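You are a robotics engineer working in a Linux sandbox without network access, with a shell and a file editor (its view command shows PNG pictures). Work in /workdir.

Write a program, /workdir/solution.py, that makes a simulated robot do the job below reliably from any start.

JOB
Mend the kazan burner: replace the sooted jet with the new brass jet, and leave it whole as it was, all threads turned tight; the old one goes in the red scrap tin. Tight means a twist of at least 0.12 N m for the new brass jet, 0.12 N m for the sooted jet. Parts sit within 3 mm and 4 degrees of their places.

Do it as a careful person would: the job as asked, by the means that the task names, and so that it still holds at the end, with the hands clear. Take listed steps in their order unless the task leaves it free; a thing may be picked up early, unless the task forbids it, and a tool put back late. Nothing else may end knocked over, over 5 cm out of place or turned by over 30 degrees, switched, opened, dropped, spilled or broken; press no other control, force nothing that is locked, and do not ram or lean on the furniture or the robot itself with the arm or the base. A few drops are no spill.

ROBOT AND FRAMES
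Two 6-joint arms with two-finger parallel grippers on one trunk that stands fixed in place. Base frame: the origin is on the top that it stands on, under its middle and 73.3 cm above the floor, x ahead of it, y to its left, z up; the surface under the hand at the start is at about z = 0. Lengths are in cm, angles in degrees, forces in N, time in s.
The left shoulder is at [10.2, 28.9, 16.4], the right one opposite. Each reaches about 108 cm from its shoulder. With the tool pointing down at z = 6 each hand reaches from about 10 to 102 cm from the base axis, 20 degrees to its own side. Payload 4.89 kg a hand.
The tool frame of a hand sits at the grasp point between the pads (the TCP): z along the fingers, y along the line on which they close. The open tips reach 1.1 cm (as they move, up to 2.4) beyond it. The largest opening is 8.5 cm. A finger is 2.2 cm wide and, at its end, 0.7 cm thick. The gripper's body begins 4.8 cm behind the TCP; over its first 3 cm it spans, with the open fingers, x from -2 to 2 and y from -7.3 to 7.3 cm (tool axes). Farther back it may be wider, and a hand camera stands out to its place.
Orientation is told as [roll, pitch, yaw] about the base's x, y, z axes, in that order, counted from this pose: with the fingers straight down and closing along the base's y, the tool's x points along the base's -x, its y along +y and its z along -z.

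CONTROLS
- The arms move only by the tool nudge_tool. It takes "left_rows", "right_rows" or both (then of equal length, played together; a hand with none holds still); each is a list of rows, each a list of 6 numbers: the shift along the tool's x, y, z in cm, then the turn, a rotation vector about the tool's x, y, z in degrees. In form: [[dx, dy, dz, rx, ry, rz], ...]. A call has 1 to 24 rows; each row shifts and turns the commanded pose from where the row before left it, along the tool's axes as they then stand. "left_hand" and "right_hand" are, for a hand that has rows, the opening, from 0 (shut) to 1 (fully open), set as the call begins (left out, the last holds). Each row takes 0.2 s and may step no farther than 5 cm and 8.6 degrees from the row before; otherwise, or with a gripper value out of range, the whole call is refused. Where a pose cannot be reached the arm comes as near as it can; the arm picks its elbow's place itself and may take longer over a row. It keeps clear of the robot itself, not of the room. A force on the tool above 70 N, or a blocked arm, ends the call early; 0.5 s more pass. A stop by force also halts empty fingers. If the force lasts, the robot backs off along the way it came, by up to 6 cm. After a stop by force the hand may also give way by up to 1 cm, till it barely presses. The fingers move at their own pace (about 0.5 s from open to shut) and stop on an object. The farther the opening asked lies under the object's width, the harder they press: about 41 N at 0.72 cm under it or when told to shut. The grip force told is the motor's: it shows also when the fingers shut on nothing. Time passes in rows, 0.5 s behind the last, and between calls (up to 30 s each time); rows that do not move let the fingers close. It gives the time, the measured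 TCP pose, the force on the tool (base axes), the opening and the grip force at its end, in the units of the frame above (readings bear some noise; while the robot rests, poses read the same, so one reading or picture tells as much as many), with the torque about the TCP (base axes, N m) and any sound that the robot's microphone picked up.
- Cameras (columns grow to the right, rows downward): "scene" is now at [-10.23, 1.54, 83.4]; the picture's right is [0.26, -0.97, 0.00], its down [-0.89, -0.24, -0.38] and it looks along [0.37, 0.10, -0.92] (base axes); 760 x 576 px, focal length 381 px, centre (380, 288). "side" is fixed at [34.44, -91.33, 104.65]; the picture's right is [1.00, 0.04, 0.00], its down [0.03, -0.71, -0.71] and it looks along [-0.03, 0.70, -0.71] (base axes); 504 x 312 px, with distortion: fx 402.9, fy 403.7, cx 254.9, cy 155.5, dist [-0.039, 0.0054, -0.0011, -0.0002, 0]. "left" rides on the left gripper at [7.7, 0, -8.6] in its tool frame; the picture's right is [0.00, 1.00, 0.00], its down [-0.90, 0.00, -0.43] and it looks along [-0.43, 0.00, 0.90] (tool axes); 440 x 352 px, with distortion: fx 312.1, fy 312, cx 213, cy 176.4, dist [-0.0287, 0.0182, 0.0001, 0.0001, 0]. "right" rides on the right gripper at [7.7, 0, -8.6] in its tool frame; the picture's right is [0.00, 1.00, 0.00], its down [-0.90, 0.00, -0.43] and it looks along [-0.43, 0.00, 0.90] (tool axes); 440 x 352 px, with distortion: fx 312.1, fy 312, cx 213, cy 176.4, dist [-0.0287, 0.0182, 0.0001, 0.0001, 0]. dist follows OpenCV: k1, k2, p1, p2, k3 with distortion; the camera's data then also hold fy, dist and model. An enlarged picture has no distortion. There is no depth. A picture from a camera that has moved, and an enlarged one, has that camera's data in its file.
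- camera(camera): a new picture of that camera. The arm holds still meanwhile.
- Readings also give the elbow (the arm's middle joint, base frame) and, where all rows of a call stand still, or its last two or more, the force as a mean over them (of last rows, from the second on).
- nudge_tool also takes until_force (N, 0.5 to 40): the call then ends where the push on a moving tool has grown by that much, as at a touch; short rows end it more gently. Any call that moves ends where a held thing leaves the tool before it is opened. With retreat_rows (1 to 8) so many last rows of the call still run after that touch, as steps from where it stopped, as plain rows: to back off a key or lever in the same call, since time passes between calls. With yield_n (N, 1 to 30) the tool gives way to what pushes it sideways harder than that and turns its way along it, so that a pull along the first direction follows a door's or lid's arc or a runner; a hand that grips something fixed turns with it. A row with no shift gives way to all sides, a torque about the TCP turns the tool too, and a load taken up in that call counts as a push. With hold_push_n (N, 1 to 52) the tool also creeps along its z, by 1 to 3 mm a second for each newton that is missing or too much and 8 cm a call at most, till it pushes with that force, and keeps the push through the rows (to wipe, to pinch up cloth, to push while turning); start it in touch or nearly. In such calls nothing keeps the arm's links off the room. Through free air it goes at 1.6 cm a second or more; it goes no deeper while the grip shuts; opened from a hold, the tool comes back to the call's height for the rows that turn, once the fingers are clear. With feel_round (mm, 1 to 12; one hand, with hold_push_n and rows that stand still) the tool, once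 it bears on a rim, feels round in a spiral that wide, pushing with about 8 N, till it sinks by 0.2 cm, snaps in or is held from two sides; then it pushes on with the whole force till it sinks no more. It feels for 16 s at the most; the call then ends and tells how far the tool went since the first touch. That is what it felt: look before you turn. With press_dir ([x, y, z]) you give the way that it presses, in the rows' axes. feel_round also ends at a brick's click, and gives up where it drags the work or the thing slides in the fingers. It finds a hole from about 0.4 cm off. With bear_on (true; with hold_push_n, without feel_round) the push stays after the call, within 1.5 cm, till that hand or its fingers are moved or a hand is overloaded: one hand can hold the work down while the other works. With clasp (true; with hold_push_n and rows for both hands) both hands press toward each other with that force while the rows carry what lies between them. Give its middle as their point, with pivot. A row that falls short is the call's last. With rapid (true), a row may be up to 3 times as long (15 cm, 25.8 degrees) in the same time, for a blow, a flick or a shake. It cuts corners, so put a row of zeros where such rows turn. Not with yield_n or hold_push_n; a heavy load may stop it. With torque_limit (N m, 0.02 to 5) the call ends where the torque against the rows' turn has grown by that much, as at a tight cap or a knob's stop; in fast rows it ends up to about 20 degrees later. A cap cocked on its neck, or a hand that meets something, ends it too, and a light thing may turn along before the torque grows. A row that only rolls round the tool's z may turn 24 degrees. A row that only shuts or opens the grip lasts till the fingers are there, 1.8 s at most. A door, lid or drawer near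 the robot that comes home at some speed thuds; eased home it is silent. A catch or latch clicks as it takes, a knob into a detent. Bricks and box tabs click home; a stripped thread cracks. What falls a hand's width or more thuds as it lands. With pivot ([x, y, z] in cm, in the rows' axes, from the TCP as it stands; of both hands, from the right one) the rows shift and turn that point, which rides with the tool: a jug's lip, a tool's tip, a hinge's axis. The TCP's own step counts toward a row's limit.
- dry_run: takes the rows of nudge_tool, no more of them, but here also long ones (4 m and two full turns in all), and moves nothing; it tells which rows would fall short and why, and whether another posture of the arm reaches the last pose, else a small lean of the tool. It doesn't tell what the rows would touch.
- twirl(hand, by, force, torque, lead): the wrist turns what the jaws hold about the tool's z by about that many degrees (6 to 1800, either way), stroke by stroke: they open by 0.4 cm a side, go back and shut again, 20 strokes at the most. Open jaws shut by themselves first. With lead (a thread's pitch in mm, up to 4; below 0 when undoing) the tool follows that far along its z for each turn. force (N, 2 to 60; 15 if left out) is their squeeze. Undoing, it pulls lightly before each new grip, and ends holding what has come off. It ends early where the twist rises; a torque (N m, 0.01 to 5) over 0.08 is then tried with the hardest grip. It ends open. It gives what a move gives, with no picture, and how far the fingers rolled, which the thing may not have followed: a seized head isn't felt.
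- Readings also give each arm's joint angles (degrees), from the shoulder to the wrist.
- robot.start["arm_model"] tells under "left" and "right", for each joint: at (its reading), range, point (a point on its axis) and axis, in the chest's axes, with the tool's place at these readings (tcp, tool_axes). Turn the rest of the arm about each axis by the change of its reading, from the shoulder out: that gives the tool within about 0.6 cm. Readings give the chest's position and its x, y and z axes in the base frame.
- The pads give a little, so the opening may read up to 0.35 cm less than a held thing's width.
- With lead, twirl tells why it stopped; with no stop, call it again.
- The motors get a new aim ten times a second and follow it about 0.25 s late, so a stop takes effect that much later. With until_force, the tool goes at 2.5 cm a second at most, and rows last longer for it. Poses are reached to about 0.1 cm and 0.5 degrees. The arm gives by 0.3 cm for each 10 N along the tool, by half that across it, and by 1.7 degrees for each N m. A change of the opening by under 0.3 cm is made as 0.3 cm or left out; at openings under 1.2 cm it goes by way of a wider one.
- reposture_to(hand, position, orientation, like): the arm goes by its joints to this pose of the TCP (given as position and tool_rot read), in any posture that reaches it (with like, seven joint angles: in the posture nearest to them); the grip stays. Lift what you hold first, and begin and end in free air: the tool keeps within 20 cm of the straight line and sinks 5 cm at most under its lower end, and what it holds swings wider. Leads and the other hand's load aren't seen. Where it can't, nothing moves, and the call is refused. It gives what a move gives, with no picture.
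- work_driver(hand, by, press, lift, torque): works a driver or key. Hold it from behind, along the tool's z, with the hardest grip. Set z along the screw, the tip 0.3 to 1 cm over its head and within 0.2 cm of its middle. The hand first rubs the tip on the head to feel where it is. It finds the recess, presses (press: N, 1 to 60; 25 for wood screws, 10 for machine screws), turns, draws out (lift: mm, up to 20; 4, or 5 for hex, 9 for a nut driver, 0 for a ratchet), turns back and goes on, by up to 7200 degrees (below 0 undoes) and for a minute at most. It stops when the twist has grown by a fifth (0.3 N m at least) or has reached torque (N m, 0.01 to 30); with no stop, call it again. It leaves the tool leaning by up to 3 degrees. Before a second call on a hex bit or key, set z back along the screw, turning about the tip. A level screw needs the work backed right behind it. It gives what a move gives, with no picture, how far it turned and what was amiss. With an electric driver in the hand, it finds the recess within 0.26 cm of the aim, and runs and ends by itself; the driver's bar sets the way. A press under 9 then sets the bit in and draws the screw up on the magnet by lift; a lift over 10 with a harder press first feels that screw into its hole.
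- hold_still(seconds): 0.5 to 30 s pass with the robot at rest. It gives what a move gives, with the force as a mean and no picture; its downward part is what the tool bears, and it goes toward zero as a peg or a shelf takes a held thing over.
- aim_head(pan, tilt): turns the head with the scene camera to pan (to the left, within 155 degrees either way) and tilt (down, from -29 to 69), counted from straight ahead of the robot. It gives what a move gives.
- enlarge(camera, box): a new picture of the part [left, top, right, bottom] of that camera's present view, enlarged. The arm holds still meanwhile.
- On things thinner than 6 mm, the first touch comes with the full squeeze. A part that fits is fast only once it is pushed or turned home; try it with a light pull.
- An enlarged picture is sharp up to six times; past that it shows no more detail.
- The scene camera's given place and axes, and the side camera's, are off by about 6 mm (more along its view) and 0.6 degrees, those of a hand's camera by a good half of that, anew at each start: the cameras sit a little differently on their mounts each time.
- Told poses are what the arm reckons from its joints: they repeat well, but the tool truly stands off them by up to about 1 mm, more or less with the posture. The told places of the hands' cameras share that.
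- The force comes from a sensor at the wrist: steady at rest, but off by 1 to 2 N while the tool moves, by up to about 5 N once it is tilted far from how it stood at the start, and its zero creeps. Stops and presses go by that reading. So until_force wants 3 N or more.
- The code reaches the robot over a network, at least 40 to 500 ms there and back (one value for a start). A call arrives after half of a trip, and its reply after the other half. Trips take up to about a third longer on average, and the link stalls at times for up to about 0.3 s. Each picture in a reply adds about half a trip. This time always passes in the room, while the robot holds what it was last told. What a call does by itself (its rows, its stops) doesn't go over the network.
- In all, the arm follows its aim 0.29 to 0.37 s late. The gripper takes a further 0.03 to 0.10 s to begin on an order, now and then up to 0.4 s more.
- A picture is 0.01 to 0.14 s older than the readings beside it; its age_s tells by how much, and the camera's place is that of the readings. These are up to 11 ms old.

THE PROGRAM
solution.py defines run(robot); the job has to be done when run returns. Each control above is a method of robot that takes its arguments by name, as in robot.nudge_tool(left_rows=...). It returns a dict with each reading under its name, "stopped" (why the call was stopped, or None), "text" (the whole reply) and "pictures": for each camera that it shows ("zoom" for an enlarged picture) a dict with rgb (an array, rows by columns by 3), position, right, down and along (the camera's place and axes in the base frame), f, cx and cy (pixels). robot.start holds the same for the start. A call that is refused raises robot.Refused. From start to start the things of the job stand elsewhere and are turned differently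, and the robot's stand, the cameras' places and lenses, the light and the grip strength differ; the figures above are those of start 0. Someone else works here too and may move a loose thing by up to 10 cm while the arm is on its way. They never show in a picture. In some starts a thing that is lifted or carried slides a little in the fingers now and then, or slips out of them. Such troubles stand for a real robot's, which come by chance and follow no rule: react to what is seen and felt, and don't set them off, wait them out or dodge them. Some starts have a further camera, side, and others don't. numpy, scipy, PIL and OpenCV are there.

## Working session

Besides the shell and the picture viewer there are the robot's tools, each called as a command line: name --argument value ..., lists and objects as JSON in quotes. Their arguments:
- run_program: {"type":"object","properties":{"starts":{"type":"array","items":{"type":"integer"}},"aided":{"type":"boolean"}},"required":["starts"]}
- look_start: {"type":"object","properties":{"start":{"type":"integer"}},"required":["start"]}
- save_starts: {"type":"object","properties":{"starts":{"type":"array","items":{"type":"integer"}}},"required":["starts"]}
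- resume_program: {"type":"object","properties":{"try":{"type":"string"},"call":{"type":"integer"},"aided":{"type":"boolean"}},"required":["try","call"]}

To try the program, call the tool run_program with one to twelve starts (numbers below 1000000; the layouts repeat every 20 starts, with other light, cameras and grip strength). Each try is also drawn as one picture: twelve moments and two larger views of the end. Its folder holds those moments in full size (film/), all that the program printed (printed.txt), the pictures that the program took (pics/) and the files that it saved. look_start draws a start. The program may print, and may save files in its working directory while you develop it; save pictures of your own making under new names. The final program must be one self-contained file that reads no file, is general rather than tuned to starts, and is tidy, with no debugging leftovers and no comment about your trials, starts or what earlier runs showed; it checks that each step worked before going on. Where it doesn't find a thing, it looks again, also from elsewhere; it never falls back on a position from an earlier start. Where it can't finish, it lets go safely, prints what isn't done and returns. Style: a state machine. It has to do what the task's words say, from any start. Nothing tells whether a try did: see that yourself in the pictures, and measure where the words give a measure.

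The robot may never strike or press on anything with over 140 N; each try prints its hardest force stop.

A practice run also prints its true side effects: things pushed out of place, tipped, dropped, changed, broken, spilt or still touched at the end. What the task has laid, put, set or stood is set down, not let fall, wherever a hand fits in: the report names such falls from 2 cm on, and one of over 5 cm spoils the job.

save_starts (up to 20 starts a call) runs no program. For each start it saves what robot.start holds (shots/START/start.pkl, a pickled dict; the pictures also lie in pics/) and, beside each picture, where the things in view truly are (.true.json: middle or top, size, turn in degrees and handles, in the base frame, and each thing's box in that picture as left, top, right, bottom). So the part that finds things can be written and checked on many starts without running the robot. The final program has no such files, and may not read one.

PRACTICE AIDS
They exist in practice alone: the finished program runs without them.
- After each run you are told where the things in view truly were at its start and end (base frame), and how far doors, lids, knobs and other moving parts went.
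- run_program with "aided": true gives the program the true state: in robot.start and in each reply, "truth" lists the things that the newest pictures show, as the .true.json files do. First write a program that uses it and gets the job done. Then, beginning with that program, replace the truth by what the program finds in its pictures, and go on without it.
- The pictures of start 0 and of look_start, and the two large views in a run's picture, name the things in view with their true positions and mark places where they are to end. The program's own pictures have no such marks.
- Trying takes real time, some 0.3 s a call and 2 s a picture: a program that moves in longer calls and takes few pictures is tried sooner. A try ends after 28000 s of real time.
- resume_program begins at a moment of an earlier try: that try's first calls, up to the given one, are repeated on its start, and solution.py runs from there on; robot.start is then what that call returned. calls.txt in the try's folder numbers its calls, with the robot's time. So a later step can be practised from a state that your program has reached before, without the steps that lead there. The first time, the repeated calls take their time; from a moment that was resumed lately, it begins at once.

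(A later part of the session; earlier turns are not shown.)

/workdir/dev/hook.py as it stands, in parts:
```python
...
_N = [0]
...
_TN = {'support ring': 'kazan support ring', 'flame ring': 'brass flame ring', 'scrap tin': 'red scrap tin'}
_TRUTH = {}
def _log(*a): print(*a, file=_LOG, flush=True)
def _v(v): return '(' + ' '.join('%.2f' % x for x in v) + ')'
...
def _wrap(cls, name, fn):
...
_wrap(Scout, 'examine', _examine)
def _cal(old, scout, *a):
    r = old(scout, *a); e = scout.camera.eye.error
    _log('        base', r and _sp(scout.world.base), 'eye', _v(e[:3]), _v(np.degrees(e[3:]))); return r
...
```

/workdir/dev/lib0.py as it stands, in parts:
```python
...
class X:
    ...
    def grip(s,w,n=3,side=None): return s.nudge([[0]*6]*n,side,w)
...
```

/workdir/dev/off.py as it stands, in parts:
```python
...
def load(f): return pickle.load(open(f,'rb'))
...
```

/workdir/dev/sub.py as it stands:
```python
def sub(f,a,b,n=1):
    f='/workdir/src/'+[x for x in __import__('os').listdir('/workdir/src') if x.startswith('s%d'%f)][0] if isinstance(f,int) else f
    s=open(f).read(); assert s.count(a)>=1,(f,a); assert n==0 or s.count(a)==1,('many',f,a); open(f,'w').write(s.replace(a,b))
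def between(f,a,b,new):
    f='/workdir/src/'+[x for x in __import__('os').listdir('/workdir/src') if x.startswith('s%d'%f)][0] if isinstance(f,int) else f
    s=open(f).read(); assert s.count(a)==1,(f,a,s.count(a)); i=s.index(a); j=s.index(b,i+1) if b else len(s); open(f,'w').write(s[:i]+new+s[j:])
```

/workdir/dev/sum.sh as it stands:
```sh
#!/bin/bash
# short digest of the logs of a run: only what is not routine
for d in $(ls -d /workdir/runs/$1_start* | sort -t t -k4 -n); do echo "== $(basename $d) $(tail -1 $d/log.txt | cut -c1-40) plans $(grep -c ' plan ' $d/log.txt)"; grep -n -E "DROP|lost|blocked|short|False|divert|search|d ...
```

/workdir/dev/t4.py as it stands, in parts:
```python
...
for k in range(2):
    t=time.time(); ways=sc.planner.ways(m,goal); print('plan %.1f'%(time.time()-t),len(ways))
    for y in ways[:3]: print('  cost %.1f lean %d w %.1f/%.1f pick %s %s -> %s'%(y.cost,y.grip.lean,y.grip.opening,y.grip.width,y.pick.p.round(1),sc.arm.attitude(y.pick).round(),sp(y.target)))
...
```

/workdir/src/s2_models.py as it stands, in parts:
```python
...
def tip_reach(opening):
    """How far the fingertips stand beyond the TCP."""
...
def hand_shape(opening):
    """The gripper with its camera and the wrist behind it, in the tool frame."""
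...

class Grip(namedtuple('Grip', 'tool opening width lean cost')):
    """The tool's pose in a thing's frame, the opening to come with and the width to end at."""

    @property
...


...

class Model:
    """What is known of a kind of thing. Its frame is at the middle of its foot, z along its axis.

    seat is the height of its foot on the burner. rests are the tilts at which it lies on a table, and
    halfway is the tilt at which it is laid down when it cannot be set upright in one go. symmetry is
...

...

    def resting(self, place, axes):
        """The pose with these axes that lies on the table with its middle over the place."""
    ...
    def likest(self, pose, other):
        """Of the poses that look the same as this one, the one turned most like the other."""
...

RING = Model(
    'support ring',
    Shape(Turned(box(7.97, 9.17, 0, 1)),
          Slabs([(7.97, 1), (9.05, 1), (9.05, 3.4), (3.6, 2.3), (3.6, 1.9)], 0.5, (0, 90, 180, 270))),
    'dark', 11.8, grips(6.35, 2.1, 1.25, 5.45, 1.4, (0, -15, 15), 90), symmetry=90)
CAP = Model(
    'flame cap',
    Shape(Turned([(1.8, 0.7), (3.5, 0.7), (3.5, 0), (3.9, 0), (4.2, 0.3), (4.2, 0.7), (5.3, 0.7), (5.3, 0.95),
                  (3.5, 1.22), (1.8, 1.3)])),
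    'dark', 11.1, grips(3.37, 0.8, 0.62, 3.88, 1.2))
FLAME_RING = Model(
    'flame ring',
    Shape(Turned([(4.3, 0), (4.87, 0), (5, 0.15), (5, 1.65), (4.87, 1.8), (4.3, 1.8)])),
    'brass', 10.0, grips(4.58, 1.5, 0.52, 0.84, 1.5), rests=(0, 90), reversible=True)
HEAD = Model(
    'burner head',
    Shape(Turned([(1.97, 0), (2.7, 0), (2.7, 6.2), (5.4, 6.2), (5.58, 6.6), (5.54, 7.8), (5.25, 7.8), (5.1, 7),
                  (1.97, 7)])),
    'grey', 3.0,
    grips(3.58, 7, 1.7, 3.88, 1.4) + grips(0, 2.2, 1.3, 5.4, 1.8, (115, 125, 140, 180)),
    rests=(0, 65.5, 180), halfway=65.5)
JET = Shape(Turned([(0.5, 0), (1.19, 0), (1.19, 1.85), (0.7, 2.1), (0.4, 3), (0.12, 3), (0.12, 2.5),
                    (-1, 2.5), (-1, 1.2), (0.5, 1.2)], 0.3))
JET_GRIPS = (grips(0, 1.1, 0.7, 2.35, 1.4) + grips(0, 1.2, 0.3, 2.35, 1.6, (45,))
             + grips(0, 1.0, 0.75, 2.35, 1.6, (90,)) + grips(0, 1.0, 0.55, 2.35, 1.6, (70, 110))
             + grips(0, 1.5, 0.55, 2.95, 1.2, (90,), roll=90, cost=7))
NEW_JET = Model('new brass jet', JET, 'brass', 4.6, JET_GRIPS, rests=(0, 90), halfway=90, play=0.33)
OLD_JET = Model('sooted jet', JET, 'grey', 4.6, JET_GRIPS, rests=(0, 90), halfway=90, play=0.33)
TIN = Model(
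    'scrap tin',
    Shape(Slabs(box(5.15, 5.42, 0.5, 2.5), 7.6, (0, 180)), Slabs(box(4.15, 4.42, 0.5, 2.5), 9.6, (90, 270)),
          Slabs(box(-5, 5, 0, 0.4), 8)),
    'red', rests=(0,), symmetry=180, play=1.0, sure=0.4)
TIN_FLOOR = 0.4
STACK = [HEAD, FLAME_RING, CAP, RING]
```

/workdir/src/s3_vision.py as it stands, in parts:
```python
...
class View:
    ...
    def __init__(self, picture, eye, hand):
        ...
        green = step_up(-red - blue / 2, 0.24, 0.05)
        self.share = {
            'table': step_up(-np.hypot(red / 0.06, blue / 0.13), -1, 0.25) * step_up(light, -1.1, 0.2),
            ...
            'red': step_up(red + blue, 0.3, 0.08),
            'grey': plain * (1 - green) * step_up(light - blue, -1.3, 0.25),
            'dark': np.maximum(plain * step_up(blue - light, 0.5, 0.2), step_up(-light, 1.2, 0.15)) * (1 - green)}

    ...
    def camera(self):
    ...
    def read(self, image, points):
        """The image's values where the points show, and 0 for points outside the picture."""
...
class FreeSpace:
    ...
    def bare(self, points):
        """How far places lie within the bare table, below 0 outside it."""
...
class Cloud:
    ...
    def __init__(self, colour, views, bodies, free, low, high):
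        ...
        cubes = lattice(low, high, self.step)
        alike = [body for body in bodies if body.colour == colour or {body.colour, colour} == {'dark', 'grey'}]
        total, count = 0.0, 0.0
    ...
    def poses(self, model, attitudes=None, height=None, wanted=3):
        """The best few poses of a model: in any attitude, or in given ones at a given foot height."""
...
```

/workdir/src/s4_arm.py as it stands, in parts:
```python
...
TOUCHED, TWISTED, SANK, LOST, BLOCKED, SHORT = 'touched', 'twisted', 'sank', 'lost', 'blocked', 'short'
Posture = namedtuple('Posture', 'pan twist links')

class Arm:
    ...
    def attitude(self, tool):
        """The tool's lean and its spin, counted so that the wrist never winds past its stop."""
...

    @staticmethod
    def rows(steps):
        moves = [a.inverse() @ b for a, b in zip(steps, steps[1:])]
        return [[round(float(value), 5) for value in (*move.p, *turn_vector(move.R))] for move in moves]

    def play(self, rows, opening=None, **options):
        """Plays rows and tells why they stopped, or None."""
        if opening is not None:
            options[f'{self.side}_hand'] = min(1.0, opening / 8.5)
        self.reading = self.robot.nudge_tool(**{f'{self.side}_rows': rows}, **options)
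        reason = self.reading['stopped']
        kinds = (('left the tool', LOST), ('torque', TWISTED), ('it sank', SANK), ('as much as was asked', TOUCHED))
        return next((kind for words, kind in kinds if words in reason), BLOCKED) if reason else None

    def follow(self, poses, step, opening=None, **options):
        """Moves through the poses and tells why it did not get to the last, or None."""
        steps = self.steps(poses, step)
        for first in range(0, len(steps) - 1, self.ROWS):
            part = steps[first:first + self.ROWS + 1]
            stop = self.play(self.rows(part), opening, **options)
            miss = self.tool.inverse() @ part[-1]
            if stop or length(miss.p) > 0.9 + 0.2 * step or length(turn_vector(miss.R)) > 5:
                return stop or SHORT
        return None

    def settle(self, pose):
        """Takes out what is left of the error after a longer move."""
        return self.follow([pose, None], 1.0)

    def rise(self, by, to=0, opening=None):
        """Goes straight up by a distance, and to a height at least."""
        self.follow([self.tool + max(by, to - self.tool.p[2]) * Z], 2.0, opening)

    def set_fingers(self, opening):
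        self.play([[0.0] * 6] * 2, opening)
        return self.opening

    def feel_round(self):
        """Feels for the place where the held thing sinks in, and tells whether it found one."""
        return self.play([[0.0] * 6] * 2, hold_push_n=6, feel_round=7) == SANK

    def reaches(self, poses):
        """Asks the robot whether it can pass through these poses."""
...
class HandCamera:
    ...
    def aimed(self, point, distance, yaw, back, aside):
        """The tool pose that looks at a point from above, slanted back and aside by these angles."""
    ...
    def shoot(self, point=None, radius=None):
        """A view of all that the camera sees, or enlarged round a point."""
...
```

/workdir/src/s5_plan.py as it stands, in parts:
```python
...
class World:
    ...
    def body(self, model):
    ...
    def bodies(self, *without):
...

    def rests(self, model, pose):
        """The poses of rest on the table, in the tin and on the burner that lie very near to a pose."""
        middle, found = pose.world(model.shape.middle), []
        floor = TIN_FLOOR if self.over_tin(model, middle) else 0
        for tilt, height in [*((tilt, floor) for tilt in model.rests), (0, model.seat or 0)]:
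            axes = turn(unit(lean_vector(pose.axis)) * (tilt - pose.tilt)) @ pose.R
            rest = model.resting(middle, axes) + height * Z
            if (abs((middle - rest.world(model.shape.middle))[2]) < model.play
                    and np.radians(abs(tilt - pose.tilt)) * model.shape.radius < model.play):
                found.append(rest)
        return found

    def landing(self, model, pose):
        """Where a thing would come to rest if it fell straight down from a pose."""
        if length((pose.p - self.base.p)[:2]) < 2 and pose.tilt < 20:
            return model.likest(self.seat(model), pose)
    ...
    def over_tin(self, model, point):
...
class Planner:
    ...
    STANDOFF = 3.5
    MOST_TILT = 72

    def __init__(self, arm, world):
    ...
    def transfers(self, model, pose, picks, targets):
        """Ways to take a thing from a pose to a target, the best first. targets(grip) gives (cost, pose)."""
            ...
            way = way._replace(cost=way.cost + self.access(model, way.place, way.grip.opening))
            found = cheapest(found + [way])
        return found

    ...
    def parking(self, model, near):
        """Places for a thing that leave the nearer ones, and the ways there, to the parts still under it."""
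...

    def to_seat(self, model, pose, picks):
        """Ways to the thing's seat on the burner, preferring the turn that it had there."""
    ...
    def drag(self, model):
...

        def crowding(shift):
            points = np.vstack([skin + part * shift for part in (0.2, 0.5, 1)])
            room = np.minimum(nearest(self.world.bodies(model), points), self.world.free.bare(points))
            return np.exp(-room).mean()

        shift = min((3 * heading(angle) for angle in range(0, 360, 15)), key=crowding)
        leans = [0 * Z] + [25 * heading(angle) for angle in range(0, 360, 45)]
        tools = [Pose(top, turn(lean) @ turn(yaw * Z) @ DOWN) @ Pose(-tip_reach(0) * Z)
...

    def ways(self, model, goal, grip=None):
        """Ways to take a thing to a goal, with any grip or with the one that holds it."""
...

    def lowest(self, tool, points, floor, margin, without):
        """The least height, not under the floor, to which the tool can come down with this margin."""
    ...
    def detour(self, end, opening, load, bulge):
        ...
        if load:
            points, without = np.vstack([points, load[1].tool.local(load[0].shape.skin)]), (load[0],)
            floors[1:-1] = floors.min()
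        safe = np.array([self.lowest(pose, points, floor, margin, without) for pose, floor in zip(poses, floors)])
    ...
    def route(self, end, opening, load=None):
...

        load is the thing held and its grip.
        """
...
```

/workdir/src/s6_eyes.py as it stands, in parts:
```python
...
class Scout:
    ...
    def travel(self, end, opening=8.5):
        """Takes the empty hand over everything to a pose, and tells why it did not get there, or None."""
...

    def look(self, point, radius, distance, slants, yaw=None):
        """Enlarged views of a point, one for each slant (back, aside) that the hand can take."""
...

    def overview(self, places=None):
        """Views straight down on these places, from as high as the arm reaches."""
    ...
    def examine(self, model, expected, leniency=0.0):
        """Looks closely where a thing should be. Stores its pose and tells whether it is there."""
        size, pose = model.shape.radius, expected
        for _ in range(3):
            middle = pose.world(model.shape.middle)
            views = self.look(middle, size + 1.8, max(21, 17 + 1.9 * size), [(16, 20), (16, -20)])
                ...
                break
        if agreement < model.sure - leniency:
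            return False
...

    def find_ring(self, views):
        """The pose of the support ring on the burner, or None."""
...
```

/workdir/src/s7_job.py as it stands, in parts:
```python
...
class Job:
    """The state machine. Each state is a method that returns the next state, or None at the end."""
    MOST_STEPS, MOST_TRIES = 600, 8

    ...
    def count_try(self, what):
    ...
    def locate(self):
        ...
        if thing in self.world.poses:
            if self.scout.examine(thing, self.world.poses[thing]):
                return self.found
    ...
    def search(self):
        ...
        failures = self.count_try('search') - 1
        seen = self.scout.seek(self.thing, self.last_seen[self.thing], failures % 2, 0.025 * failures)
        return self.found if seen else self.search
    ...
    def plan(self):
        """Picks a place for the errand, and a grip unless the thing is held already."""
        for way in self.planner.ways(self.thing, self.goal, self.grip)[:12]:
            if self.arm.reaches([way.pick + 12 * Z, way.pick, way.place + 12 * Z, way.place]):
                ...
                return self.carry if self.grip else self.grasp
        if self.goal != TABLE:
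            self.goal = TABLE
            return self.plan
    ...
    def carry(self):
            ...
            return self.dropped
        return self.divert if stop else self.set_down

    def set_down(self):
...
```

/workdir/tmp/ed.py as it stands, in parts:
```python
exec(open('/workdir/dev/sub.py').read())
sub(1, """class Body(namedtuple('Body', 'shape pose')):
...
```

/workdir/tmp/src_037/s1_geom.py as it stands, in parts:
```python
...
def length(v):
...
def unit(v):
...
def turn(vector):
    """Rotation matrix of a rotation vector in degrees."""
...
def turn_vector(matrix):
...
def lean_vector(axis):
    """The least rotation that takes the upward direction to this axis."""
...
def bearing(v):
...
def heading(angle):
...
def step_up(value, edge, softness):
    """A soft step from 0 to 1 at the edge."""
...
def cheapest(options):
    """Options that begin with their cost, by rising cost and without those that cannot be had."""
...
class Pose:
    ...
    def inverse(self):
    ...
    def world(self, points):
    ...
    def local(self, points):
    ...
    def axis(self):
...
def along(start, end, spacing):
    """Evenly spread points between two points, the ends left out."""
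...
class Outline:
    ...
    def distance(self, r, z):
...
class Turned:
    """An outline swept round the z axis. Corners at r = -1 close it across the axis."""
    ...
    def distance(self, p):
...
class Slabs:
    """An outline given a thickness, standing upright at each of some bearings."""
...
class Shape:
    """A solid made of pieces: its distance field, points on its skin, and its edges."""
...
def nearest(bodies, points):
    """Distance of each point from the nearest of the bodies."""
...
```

```bash
cd /workdir && python3 - <<'E'
exec(open('/workdir/dev/sub.py').read())
between(2,"class Grip(","class Model:",'''class Grip(namedtuple('Grip', 'tool opening width depth lean cost')):
    """The tool's pose in a thing's frame, the opening to come with and the width to end at."""


def grips(radius, height, depth, width, slack, leans=(0,), pitch=15, roll=0, aside=0.0, cost=0):
    """Grips all round a thing that close along a radius, or rolled from there.

    The fingertips pass the point at this radius and height by the depth. A leaning hand may be set
    aside, so that the point lies nearer to the leading corner of the pads.
    """
    found = []
    for angle, lean, flip in itertools.product(range(0, 360, pitch), leans, (0, 180)):
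        axes = turn((angle - 90) * Z) @ turn(lean * Y) @ DOWN @ turn((flip + roll) * Z)
        point = radius * heading(angle) + height * Z + (depth - tip_reach(width)) * axes[:, 2]
        point -= aside * np.sign(round(axes[2, 0] * axes[2, 2], 3)) * axes[:, 0]
        if radius or angle < 180 or lean % 180:
            found.append(Grip(Pose(point, axes), round(width + slack, 1), width, depth, abs(lean), cost))
    return found


def edge_grips(radius, height, width, pitch=15, cost=5):
    """Grips that come from the side, reach in to this radius and close along the thing's axis."""
    return [grip._replace(depth=1.0) for grip in grips(0, height, -radius, width, 1.4, (90,), pitch, 90, cost=cost)]


''')
between(2,"    seat is the height of its foot","    def resting(",'''    seat is the height of its foot on the burner. The spare grips are for when it lies awkwardly.
    rests are the tilts at which it lies on a table, and halfways those at which it is let go when it
    cannot be set upright in one go. symmetry is the turn about its axis that leaves it as it was
    (0 for any), and a reversible thing is the same either way up. play is how far a fitted pose may
    be from a pose of rest and still be taken for it, and sure is the share of its contour that must
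    be found in the pictures.
    """

    def __init__(self, name, shape, colour, seat=None, holds=(), spare=(), rests=(0, 180), halfways=(25, 55, 180),
                 symmetry=0, reversible=False, play=0.26, sure=0.58):
        self.name, self.shape, self.colour, self.seat = name, shape, colour, seat
        self.grips, self.spare_grips, self.rests, self.halfways = holds, spare, rests, halfways
        self.symmetry, self.reversible, self.play, self.sure = symmetry, reversible, play, sure

''')
between(2,"RING = Model(","TIN = Model(",'''RING = Model(
    'support ring',
    Shape(Turned(box(7.97, 9.17, 0, 1)),
          Slabs([(7.97, 1), (9.05, 1), (9.05, 3.4), (3.6, 2.3), (3.6, 1.9)], 0.5, (0, 90, 180, 270))),
    'dark', 11.8, grips(6.35, 2.1, 1.25, 5.45, 1.4, (0, -15, 15), 90),
    grips(6.35, 2.1, 0.95, 5.45, 1.4, (-35, 35, -55, 55, -75, 75), 90)
    + grips(6.35, 2.1, 0.7, 5.45, 1.4, (-110, 110, -125, 125, -150, 150, 180), 90, aside=0.5)
    + [grip for k, grip in enumerate(edge_grips(7.2, 0.5, 1.0)) if k // 2 % 6 in (2, 3, 4)], symmetry=90)
CAP = Model(
    'flame cap',
    Shape(Turned([(1.8, 0.7), (3.5, 0.7), (3.5, 0), (3.9, 0), (4.2, 0.3), (4.2, 0.7), (5.3, 0.7), (5.3, 0.95),
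                  (3.5, 1.22), (1.8, 1.3)])),
    'dark', 11.1, grips(3.37, 0.8, 0.62, 3.88, 1.2),
    grips(3.37, 0.8, 0.45, 3.85, 1.2, (-25, 25, -50, 50), aside=0.65)
    + grips(3.37, 0.8, 0.3, 3.75, 1.2, (-125, 125, -150, 150, 180), aside=0.85) + edge_grips(4.4, 0.88, 0.35))
FLAME_RING = Model(
    'flame ring',
    Shape(Turned([(4.3, 0), (4.87, 0), (5, 0.15), (5, 1.65), (4.87, 1.8), (4.3, 1.8)])),
    'brass', 10.0, grips(4.58, 1.5, 0.52, 0.84, 1.5),
    grips(4.58, 1.2, 0.55, 0.84, 1.5, (-25, 25, -50, 50), aside=0.5) + edge_grips(3.9, 0.9, 1.8),
    rests=(0, 90), reversible=True)
HEAD = Model(
    'burner head',
    Shape(Turned([(1.97, 0), (2.7, 0), (2.7, 6.2), (5.4, 6.2), (5.58, 6.6), (5.54, 7.8), (5.25, 7.8), (5.1, 7),
                  (1.97, 7)])),
    'grey', 3.0, grips(3.58, 7, 2.05, 3.88, 1.4),
    grips(3.58, 7, 1.0, 3.88, 1.4, (-25, 25), aside=0.4) + grips(0, 2.2, 1.3, 5.4, 1.8, (90, 115, 140, 160, 180))
    + edge_grips(3.6, 7, 1.6), rests=(0, 65.5, 180), halfways=(65.5, 180))
JET = Shape(Turned([(0.5, 0), (1.19, 0), (1.19, 1.85), (0.7, 2.1), (0.4, 3), (0.12, 3), (0.12, 2.5),
                    (-1, 2.5), (-1, 1.2), (0.5, 1.2)], 0.3))
JET_GRIPS = (grips(0, 1.1, 0.7, 2.35, 1.4) + grips(0, 1.2, 0.3, 2.35, 1.6, (45,))
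             + grips(0, 1.0, 0.75, 2.35, 1.6, (90,)) + grips(0, 1.0, 0.55, 2.35, 1.6, (70, 110, 130)))
JET_SPARE_GRIPS = grips(0, 1.1, 0.4, 2.35, 1.4, (22, 150)) + grips(0, 1.5, 0.55, 2.95, 1.2, (90,), roll=90, cost=7)
NEW_JET, OLD_JET = (Model(name, JET, colour, 4.6, JET_GRIPS, JET_SPARE_GRIPS, (0, 90, 125), (90,), play=0.33)
                    for name, colour in (('new brass jet', 'brass'), ('sooted jet', 'sooty')))
''')
sub(3,'''            'grey': plain * (1 - green) * step_up(light - blue, -1.3, 0.25),
''','''            'grey': grey,
            'sooty': grey * step_up(-light, -0.2, 0.08),
''')
sub(3,"        self.share = {","        grey = plain * (1 - green) * step_up(light - blue, -1.3, 0.25)\n        self.share = {")
sub(3,"{body.colour, colour} == {'dark', 'grey'}]","{body.colour, colour} < {'dark', 'grey', 'sooty'}]")
sub(4,'''            miss = self.tool.inverse() @ part[-1]
            if stop or length(miss.p) > 0.9 + 0.2 * step or length(turn_vector(miss.R)) > 5:
                return stop or SHORT
''','''            if not (stop or self.is_at(part[-1])):
                stop = self.play([STILL]) or (None if self.is_at(part[-1]) else SHORT)
            if stop:
                return stop
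''')
sub(4,"    def follow(self, poses",'''    def is_at(self, pose):
        miss = self.tool.inverse() @ pose
        return length(miss.p) < 1.2 and length(turn_vector(miss.R)) < 5

    def follow(self, poses''')
sub(4,"[[0.0] * 6] * 2","[STILL] * 2",0)
sub(4,"Posture = named","STILL = [0.0] * 6\nPosture = named")
between(5,"    def rests(self","    def landing(",'''    def rests(self, model, pose):
        """The poses of rest on the table, in the tin and on the burner that a pose may be taken for, the nearest first."""
        middle, skin, found = pose.world(model.shape.middle), pose.world(model.shape.skin), []
        alone = min(nearest(self.bodies(model), skin).min(), self.free.bare(skin).min()) > 0.7
        floor = TIN_FLOOR if self.over_tin(model, middle) else 0
        for tilt, height in [*((tilt, floor) for tilt in model.rests), (0, model.seat or 0)]:
            axes = turn(unit(lean_vector(pose.axis)) * (tilt - pose.tilt)) @ pose.R
            rest = model.resting(middle, axes) + height * Z
            off = max(abs((middle - rest.world(model.shape.middle))[2]),
                      np.radians(abs(tilt - pose.tilt)) * model.shape.radius)
            if off < model.play * (2.5 if alone else 1):
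                found.append((off, rest))
        return [rest for _, rest in cheapest(found)]

''')
between(5,"    @staticmethod\n    def spun_for","    def to_seat(",'''    @staticmethod
    def spun_for(grip, pose):
        """A pose, spun about the thing's axis so that the hand lies square to it, and then the other way up."""
        across = min(grip.tool.R.T[1::-1], key=lambda side: round(abs(side[2]), 2))
        return [pose @ Pose(R=turn((square - bearing(across)) * Z)) for square in (90, 270)]

    @staticmethod
    def varied(picks, count):
        """The best few picks of each lean."""
        leans = sorted({grip.lean for _, grip in picks})
        return [pick for lean in leans for pick in [pick for pick in picks if pick[1].lean == lean][:count]]

    def raisings(self, model, pose, picks, spots):
        """Ways to stand a thing upright at one of the spots, facing any way."""
        targets = [(cost, Pose(place, turn(yaw * Z))) for cost, place in spots
                   for yaw in pose.yaw + np.arange(0, 360, 30)]
        upright = [pick for pick in picks if pick[1].lean < self.MOST_LEAN]
        return self.transfers(model, pose, self.varied(upright, 8), lambda grip: targets)

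    def layings(self, model, pose, picks, lays):
        """Ways to lay a thing down in one of these poses, given as (cost, pose)."""
        return self.transfers(model, pose, self.varied(picks, 8), lambda grip: [
            (cost, spun) for cost, laid in lays for spun in self.spun_for(grip, laid)])

    @staticmethod
    def lays(model, tilt, spots):
        """Poses at a tilt on the spots, facing all ways, as (cost, pose)."""
        return [(cost, model.resting(place, turn(facing * Z) @ turn(tilt * Y)) + place[2] * Z)
                for cost, place in spots for facing in range(0, 360, 30)]

    def onward(self, model, laid):
        """Ways to stand a thing up where it has been laid."""
        picks = self.picks(model, laid, [grip for grip in model.grips if grip.lean < self.MOST_LEAN])
        return self.raisings(model, laid, picks[:2], [(0, laid.p * [1, 1, 0])])

    def to_table(self, model, pose, picks):
        """Ways to stand a thing upright on the table, and then ways to lay it down as a step toward that."""
        yield from self.raisings(model, pose, picks, self.parking(model, pose.p))
        spots = self.spots(model, pose.p, 8.0, count=4) or self.spots(model, pose.p, count=4)
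        for tilt in model.halfways if picks else ():
            lays = self.lays(model, tilt, spots)
            if tilt % 180 and tilt in model.rests:
                lays = [(cost + way.cost, laid) for cost, laid in lays for way in self.onward(model, laid)[:1]]
                yield from (way for way in self.layings(model, pose, picks, lays)
                            if any(map(self.workable, self.onward(model, way.target)[:2])))
            else:
                yield from self.layings(model, pose, picks, lays)

    def to_tin(self, model, pose, picks):
        """Ways to put a thing in the middle of the tin, standing or lying."""
        middle = [(0, self.world.poses[TIN].p * [1, 1, 0] + TIN_FLOOR * Z)]
        return cheapest(self.raisings(model, pose, picks, middle)
                        + self.layings(model, pose, picks, self.lays(model, 90, middle)))

''')
sub(5,"            found = cheapest(found + [way])\n        return found","            found = cheapest(found + [way])\n        return found[:12]")
sub(5,"    MOST_TILT = 72\n","    MOST_TILT, MOST_LEAN = 72, 52\n")
between(5,"        def crowding(shift):","        shift = min(",'''        def crowding(shift):
            points = np.vstack([skin + part * shift for part in (0.2, 0.5, 1)])
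            room = np.minimum(nearest(self.world.bodies(model), points), self.world.free.bare(points))
            above = self.world.room(middle + shift + np.outer([10, 15, 20, 25], Z), model)
            return np.exp(-room).mean() + np.exp(-above / 5).mean()

''')
between(5,"    def ways(self","    def lowest(",'''    def workable(self, way):
        return self.arm.reaches([way.pick + 12 * Z, way.pick, way.place + 12 * Z, way.place])

    def way(self, model, goal, grip=None):
        """The best way to take a thing to a goal, with any grip or with the one that holds it, or None."""
        ways = {TABLE: self.to_table, IN_TIN: self.to_tin, SEAT: self.to_seat}[goal]
        if grip:
            options = ways(model, self.arm.tool @ grip.tool.inverse(), [(0, grip)])
        else:
            pose, straight = self.world.poses[model], [grip for grip in model.grips if not grip.lean]
            options = (way for among in ([straight] if goal == SEAT else [model.grips, model.spare_grips])
                       for way in ways(model, pose, self.picks(model, pose, among)))
        return next(filter(self.workable, options), None)

''')
sub(5,"            points, without = np.vstack([points, load[1].tool.local(load[0].shape.skin)]), (load[0],)\n",
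"""            (model, grip), without = load, load[:1]
            held = grip.tool.local(model.shape.skin)
            points = np.vstack([points, held, held[::2] + grip.depth * Z])
""")
sub(5,"        load is the thing held and its grip.","        load is the thing held and its grip. Room is left for it to slide down to the fingertips.")
between(6,"    def look(self","    def overview(",'''    def vantages(self, point, distance, slant, yaw):
        """Tool poses that look at a point: first those that see past the clutter and are near the present one."""
        middle, now, found = bearing(point - self.arm.root), self.arm.attitude(self.arm.tool)[2], []
        yaws = middle + np.arange(-120, 151, 30) if yaw is None else [yaw]
        for further, angle in itertools.product((0, 7, 14), yaws):
            tool = self.camera.aimed(point, distance + further, angle, *slant)
            sight = along(point, (tool @ self.camera.mount).p, 1)
            hidden = np.clip(2 - self.world.free.room(sight), 0, 2).sum() if self.world.free else 0
            found.append((50 * further + 40 * hidden + abs(angle - now) + abs(angle - middle) / 3, tool))
        return [tool for _, tool in cheapest(found)]

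    def look(self, point, radius, distance, slants, yaw=None):
        """Enlarged views of a point, one for each slant (back, aside) that the hand can take."""
        views = []
        for slant in slants:
            for tool in self.vantages(point, distance, slant, yaw):
                gaps = self.planner.gaps(tool, 8.5)
                stop = self.travel(tool) if gaps is not None and gaps.min() > 3 else SHORT
                if stop is None:
                    views.append(self.camera.shoot(point, radius))
                if stop != SHORT:
                    break
        return views

''')
sub(6,'''        """Looks closely where a thing should be. Stores its pose and tells whether it is there."""''',
'''        """Looks closely where a thing should be. Stores its pose and tells whether it is there.

        A pose that bears out the expected one need not be as clearly seen, by the leniency.
        """''')
sub(6,"        if agreement < model.sure - leniency:","        borne_out = length(pose.p - expected.p) < 1.0 and pose.axis @ expected.axis > 0.95\n        if agreement < model.sure - leniency * borne_out:")
sub(6,"    def find_ring(",'''    def in_hand(self, model, expected):
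        """The pose of the held thing where it has clearly slid from the expected one, else None."""
        views = [self.camera.shoot(expected.world(model.shape.middle), model.shape.radius + 1.5)]
        kept, *slid = (fit(model, expected + slide * self.arm.tool.axis, views, [], 0.5) for slide in (0, 0.7, 1.4))
        seen = max(kept, *slid, key=lambda option: option.merit + 0.1 * (option is kept))
        pose = model.likest(seen.pose, expected)
        moved = length(pose.world(model.shape.skin) - expected.world(model.shape.skin)).max()
        return pose if moved > 0.6 and seen.agreement > model.sure else None

    def find_ring(''')
sub(7,"self.scout.examine(thing, self.world.poses[thing]):","self.scout.examine(thing, self.world.poses[thing], 0.13):")
sub(7,"failures % 2, 0.025 * failures)","failures % 2, min(0.13, 0.04 * failures))")
sub(7,"MOST_STEPS, MOST_TRIES = 600, 8","MOST_STEPS, MOST_TRIES = 800, 12")
between(7,"        for way in self.planner.ways(","        if self.goal != TABLE:\n            self.goal = TABLE",'''        way = self.planner.way(self.thing, self.goal, self.grip)
        if way:
            self.way = way
            return self.carry if self.grip else self.grasp
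''')
sub(7,"        return self.divert if stop else self.set_down\n",'''        return self.divert if stop else self.inspect

    def inspect(self):
        """Looks whether the thing has slid in the fingers. If so, its place is planned again."""
        slid = self.scout.in_hand(self.thing, self.arm.tool @ self.grip.tool.inverse())
        if slid is None or self.count_try('slide') % 3 == 0:
            return self.set_down
        self.grip = self.grip._replace(tool=slid.inverse() @ self.arm.tool, depth=0.3)
        return self.plan
''')
f='/workdir/dev/hook.py'
sub(f,"def _cal(old",'''def _inhand(old, scout, model, expected):
    n = _N[0]; got = []; f0 = globals()['fit']
    def f1(*a, **k): got.append(f0(*a, **k)); return got[-1]
    globals()['fit'] = f1
    try: r = old(scout, model, expected)
    finally: globals()['fit'] = f0
    t = _TRUTH.get(_TN.get(model.name, model.name)); c = expected.world(model.shape.middle)
    _log('        held v%d' % n, 'SLID' if r else 'ok', ' | '.join('%s t%.0f %.2f' % (_v(s.pose.world(model.shape.middle) - c), np.degrees(np.arccos(min(1, s.pose.axis @ expected.axis))), s.agreement) for s in got),
         t and 'true %s t%s/%.0f' % (_v(t['centre'] - c), t['tilt'], expected.tilt))
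    return r
_wrap(Scout, 'in_hand', _inhand)
def _cal(old''')
E
sed -i 's/ways=sc.planner.ways(m,goal)/ways=[w for w in [sc.planner.way(m,goal)] if w]/; s/^sc=Scout(Arm(rb,.left.),w);/Arm.reaches=lambda s,p: True\nsc=Scout(Arm(rb,"left"),w);/' dev/t4.py
sed -i 's/DROP|lost/SLID|DROP|lost/' dev/sum.sh
cat > tmp/d.py <<'E'
exec(open('dev/off.py').read())
for m in (RING,CAP,FLAME_RING,HEAD,NEW_JET):
    seen=set()
    for g in [*m.grips,*m.spare_grips]:
        key=(g.lean,g.width,g.depth)
        if key in seen: continue
        seen.add(key); L=g.tool.local(m.shape.skin)
        def gap(w): return hand_shape(round(w,2)).distance(L).min()
        z=g.tool.world(hand_shape(g.opening).skin)[:,2]
        pad=L[(np.abs(L[:,0])<1.1)&(L[:,2]<tip_reach(g.width))&(L[:,2]>-1.7)&(np.abs(L[:,1])<g.width/2+.25)]
        print('%-13s lean %3d w %.2f open gap %.2f shut gap %.2f  span %.2f..%.2f  z %.2f..%.2f'%(m.name,g.lean,g.width,gap(g.opening),gap(g.width),pad[:,1].min(),pad[:,1].max(),z.min(),z.max()))
E
./build.sh hook && python3 tmp/d.py; python3 dev/t4.py 039_start17 31 "new brass jet";  python3 dev/t4.py 039_start7 50 "burner head"; python3 dev/t6.py 039_start1 "sooted jet" 26 27 28 | head -5
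```

```text
Traceback (most recent call last):
  File "<stdin>", line 43, in <module>
  File "<string>", line 6, in between
AssertionError: ('/workdir/src/s2_models.py', 'RING = Model(', 2)
Traceback (most recent call last):
  File "/workdir/tmp/d.py", line 1, in <module>
    exec(open('dev/off.py').read())
    ~~~~^^^^^^^^^^^^^^^^^^^^^^^^^^^
  File "<string>", line 3, in <module>
  File "/workdir/src/s2_models.py", line 109, in <module>
    HEAD = Model(
TypeError: Model.__init__() got an unexpected keyword argument 'halfway'. Did you mean 'halfways'?
Traceback (most recent call last):
  File "/workdir/dev/t4.py", line 1, in <module>
    exec(open('dev/off.py').read())
    ~~~~^^^^^^^^^^^^^^^^^^^^^^^^^^^
  File "<string>", line 3, in <module>
  File "/workdir/src/s2_models.py", line 109, in <module>
    HEAD = Model(
TypeError: Model.__init__() got an unexpected keyword argument 'halfway'. Did you mean 'halfways'?
Traceback (most recent call last):
  File "/workdir/dev/t4.py", line 1, in <module>
    exec(open('dev/off.py').read())
    ~~~~^^^^^^^^^^^^^^^^^^^^^^^^^^^
  File "<string>", line 3, in <module>
  File "/workdir/src/s2_models.py", line 109, in <module>
    HEAD = Model(
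TypeError: Model.__init__() got an unexpected keyword argument 'halfway'. Did you mean 'halfways'?
Traceback (most recent call last):
  File "/workdir/dev/t6.py", line 2, in <module>
    exec(open('dev/off.py').read())
    ~~~~^^^^^^^^^^^^^^^^^^^^^^^^^^^
  File "<string>", line 3, in <module>
  File "/workdir/src/s2_models.py", line 109, in <module>
    HEAD = Model(
TypeError: Model.__init__() got an unexpected keyword argument 'halfway'. Did you mean 'halfways'?
```

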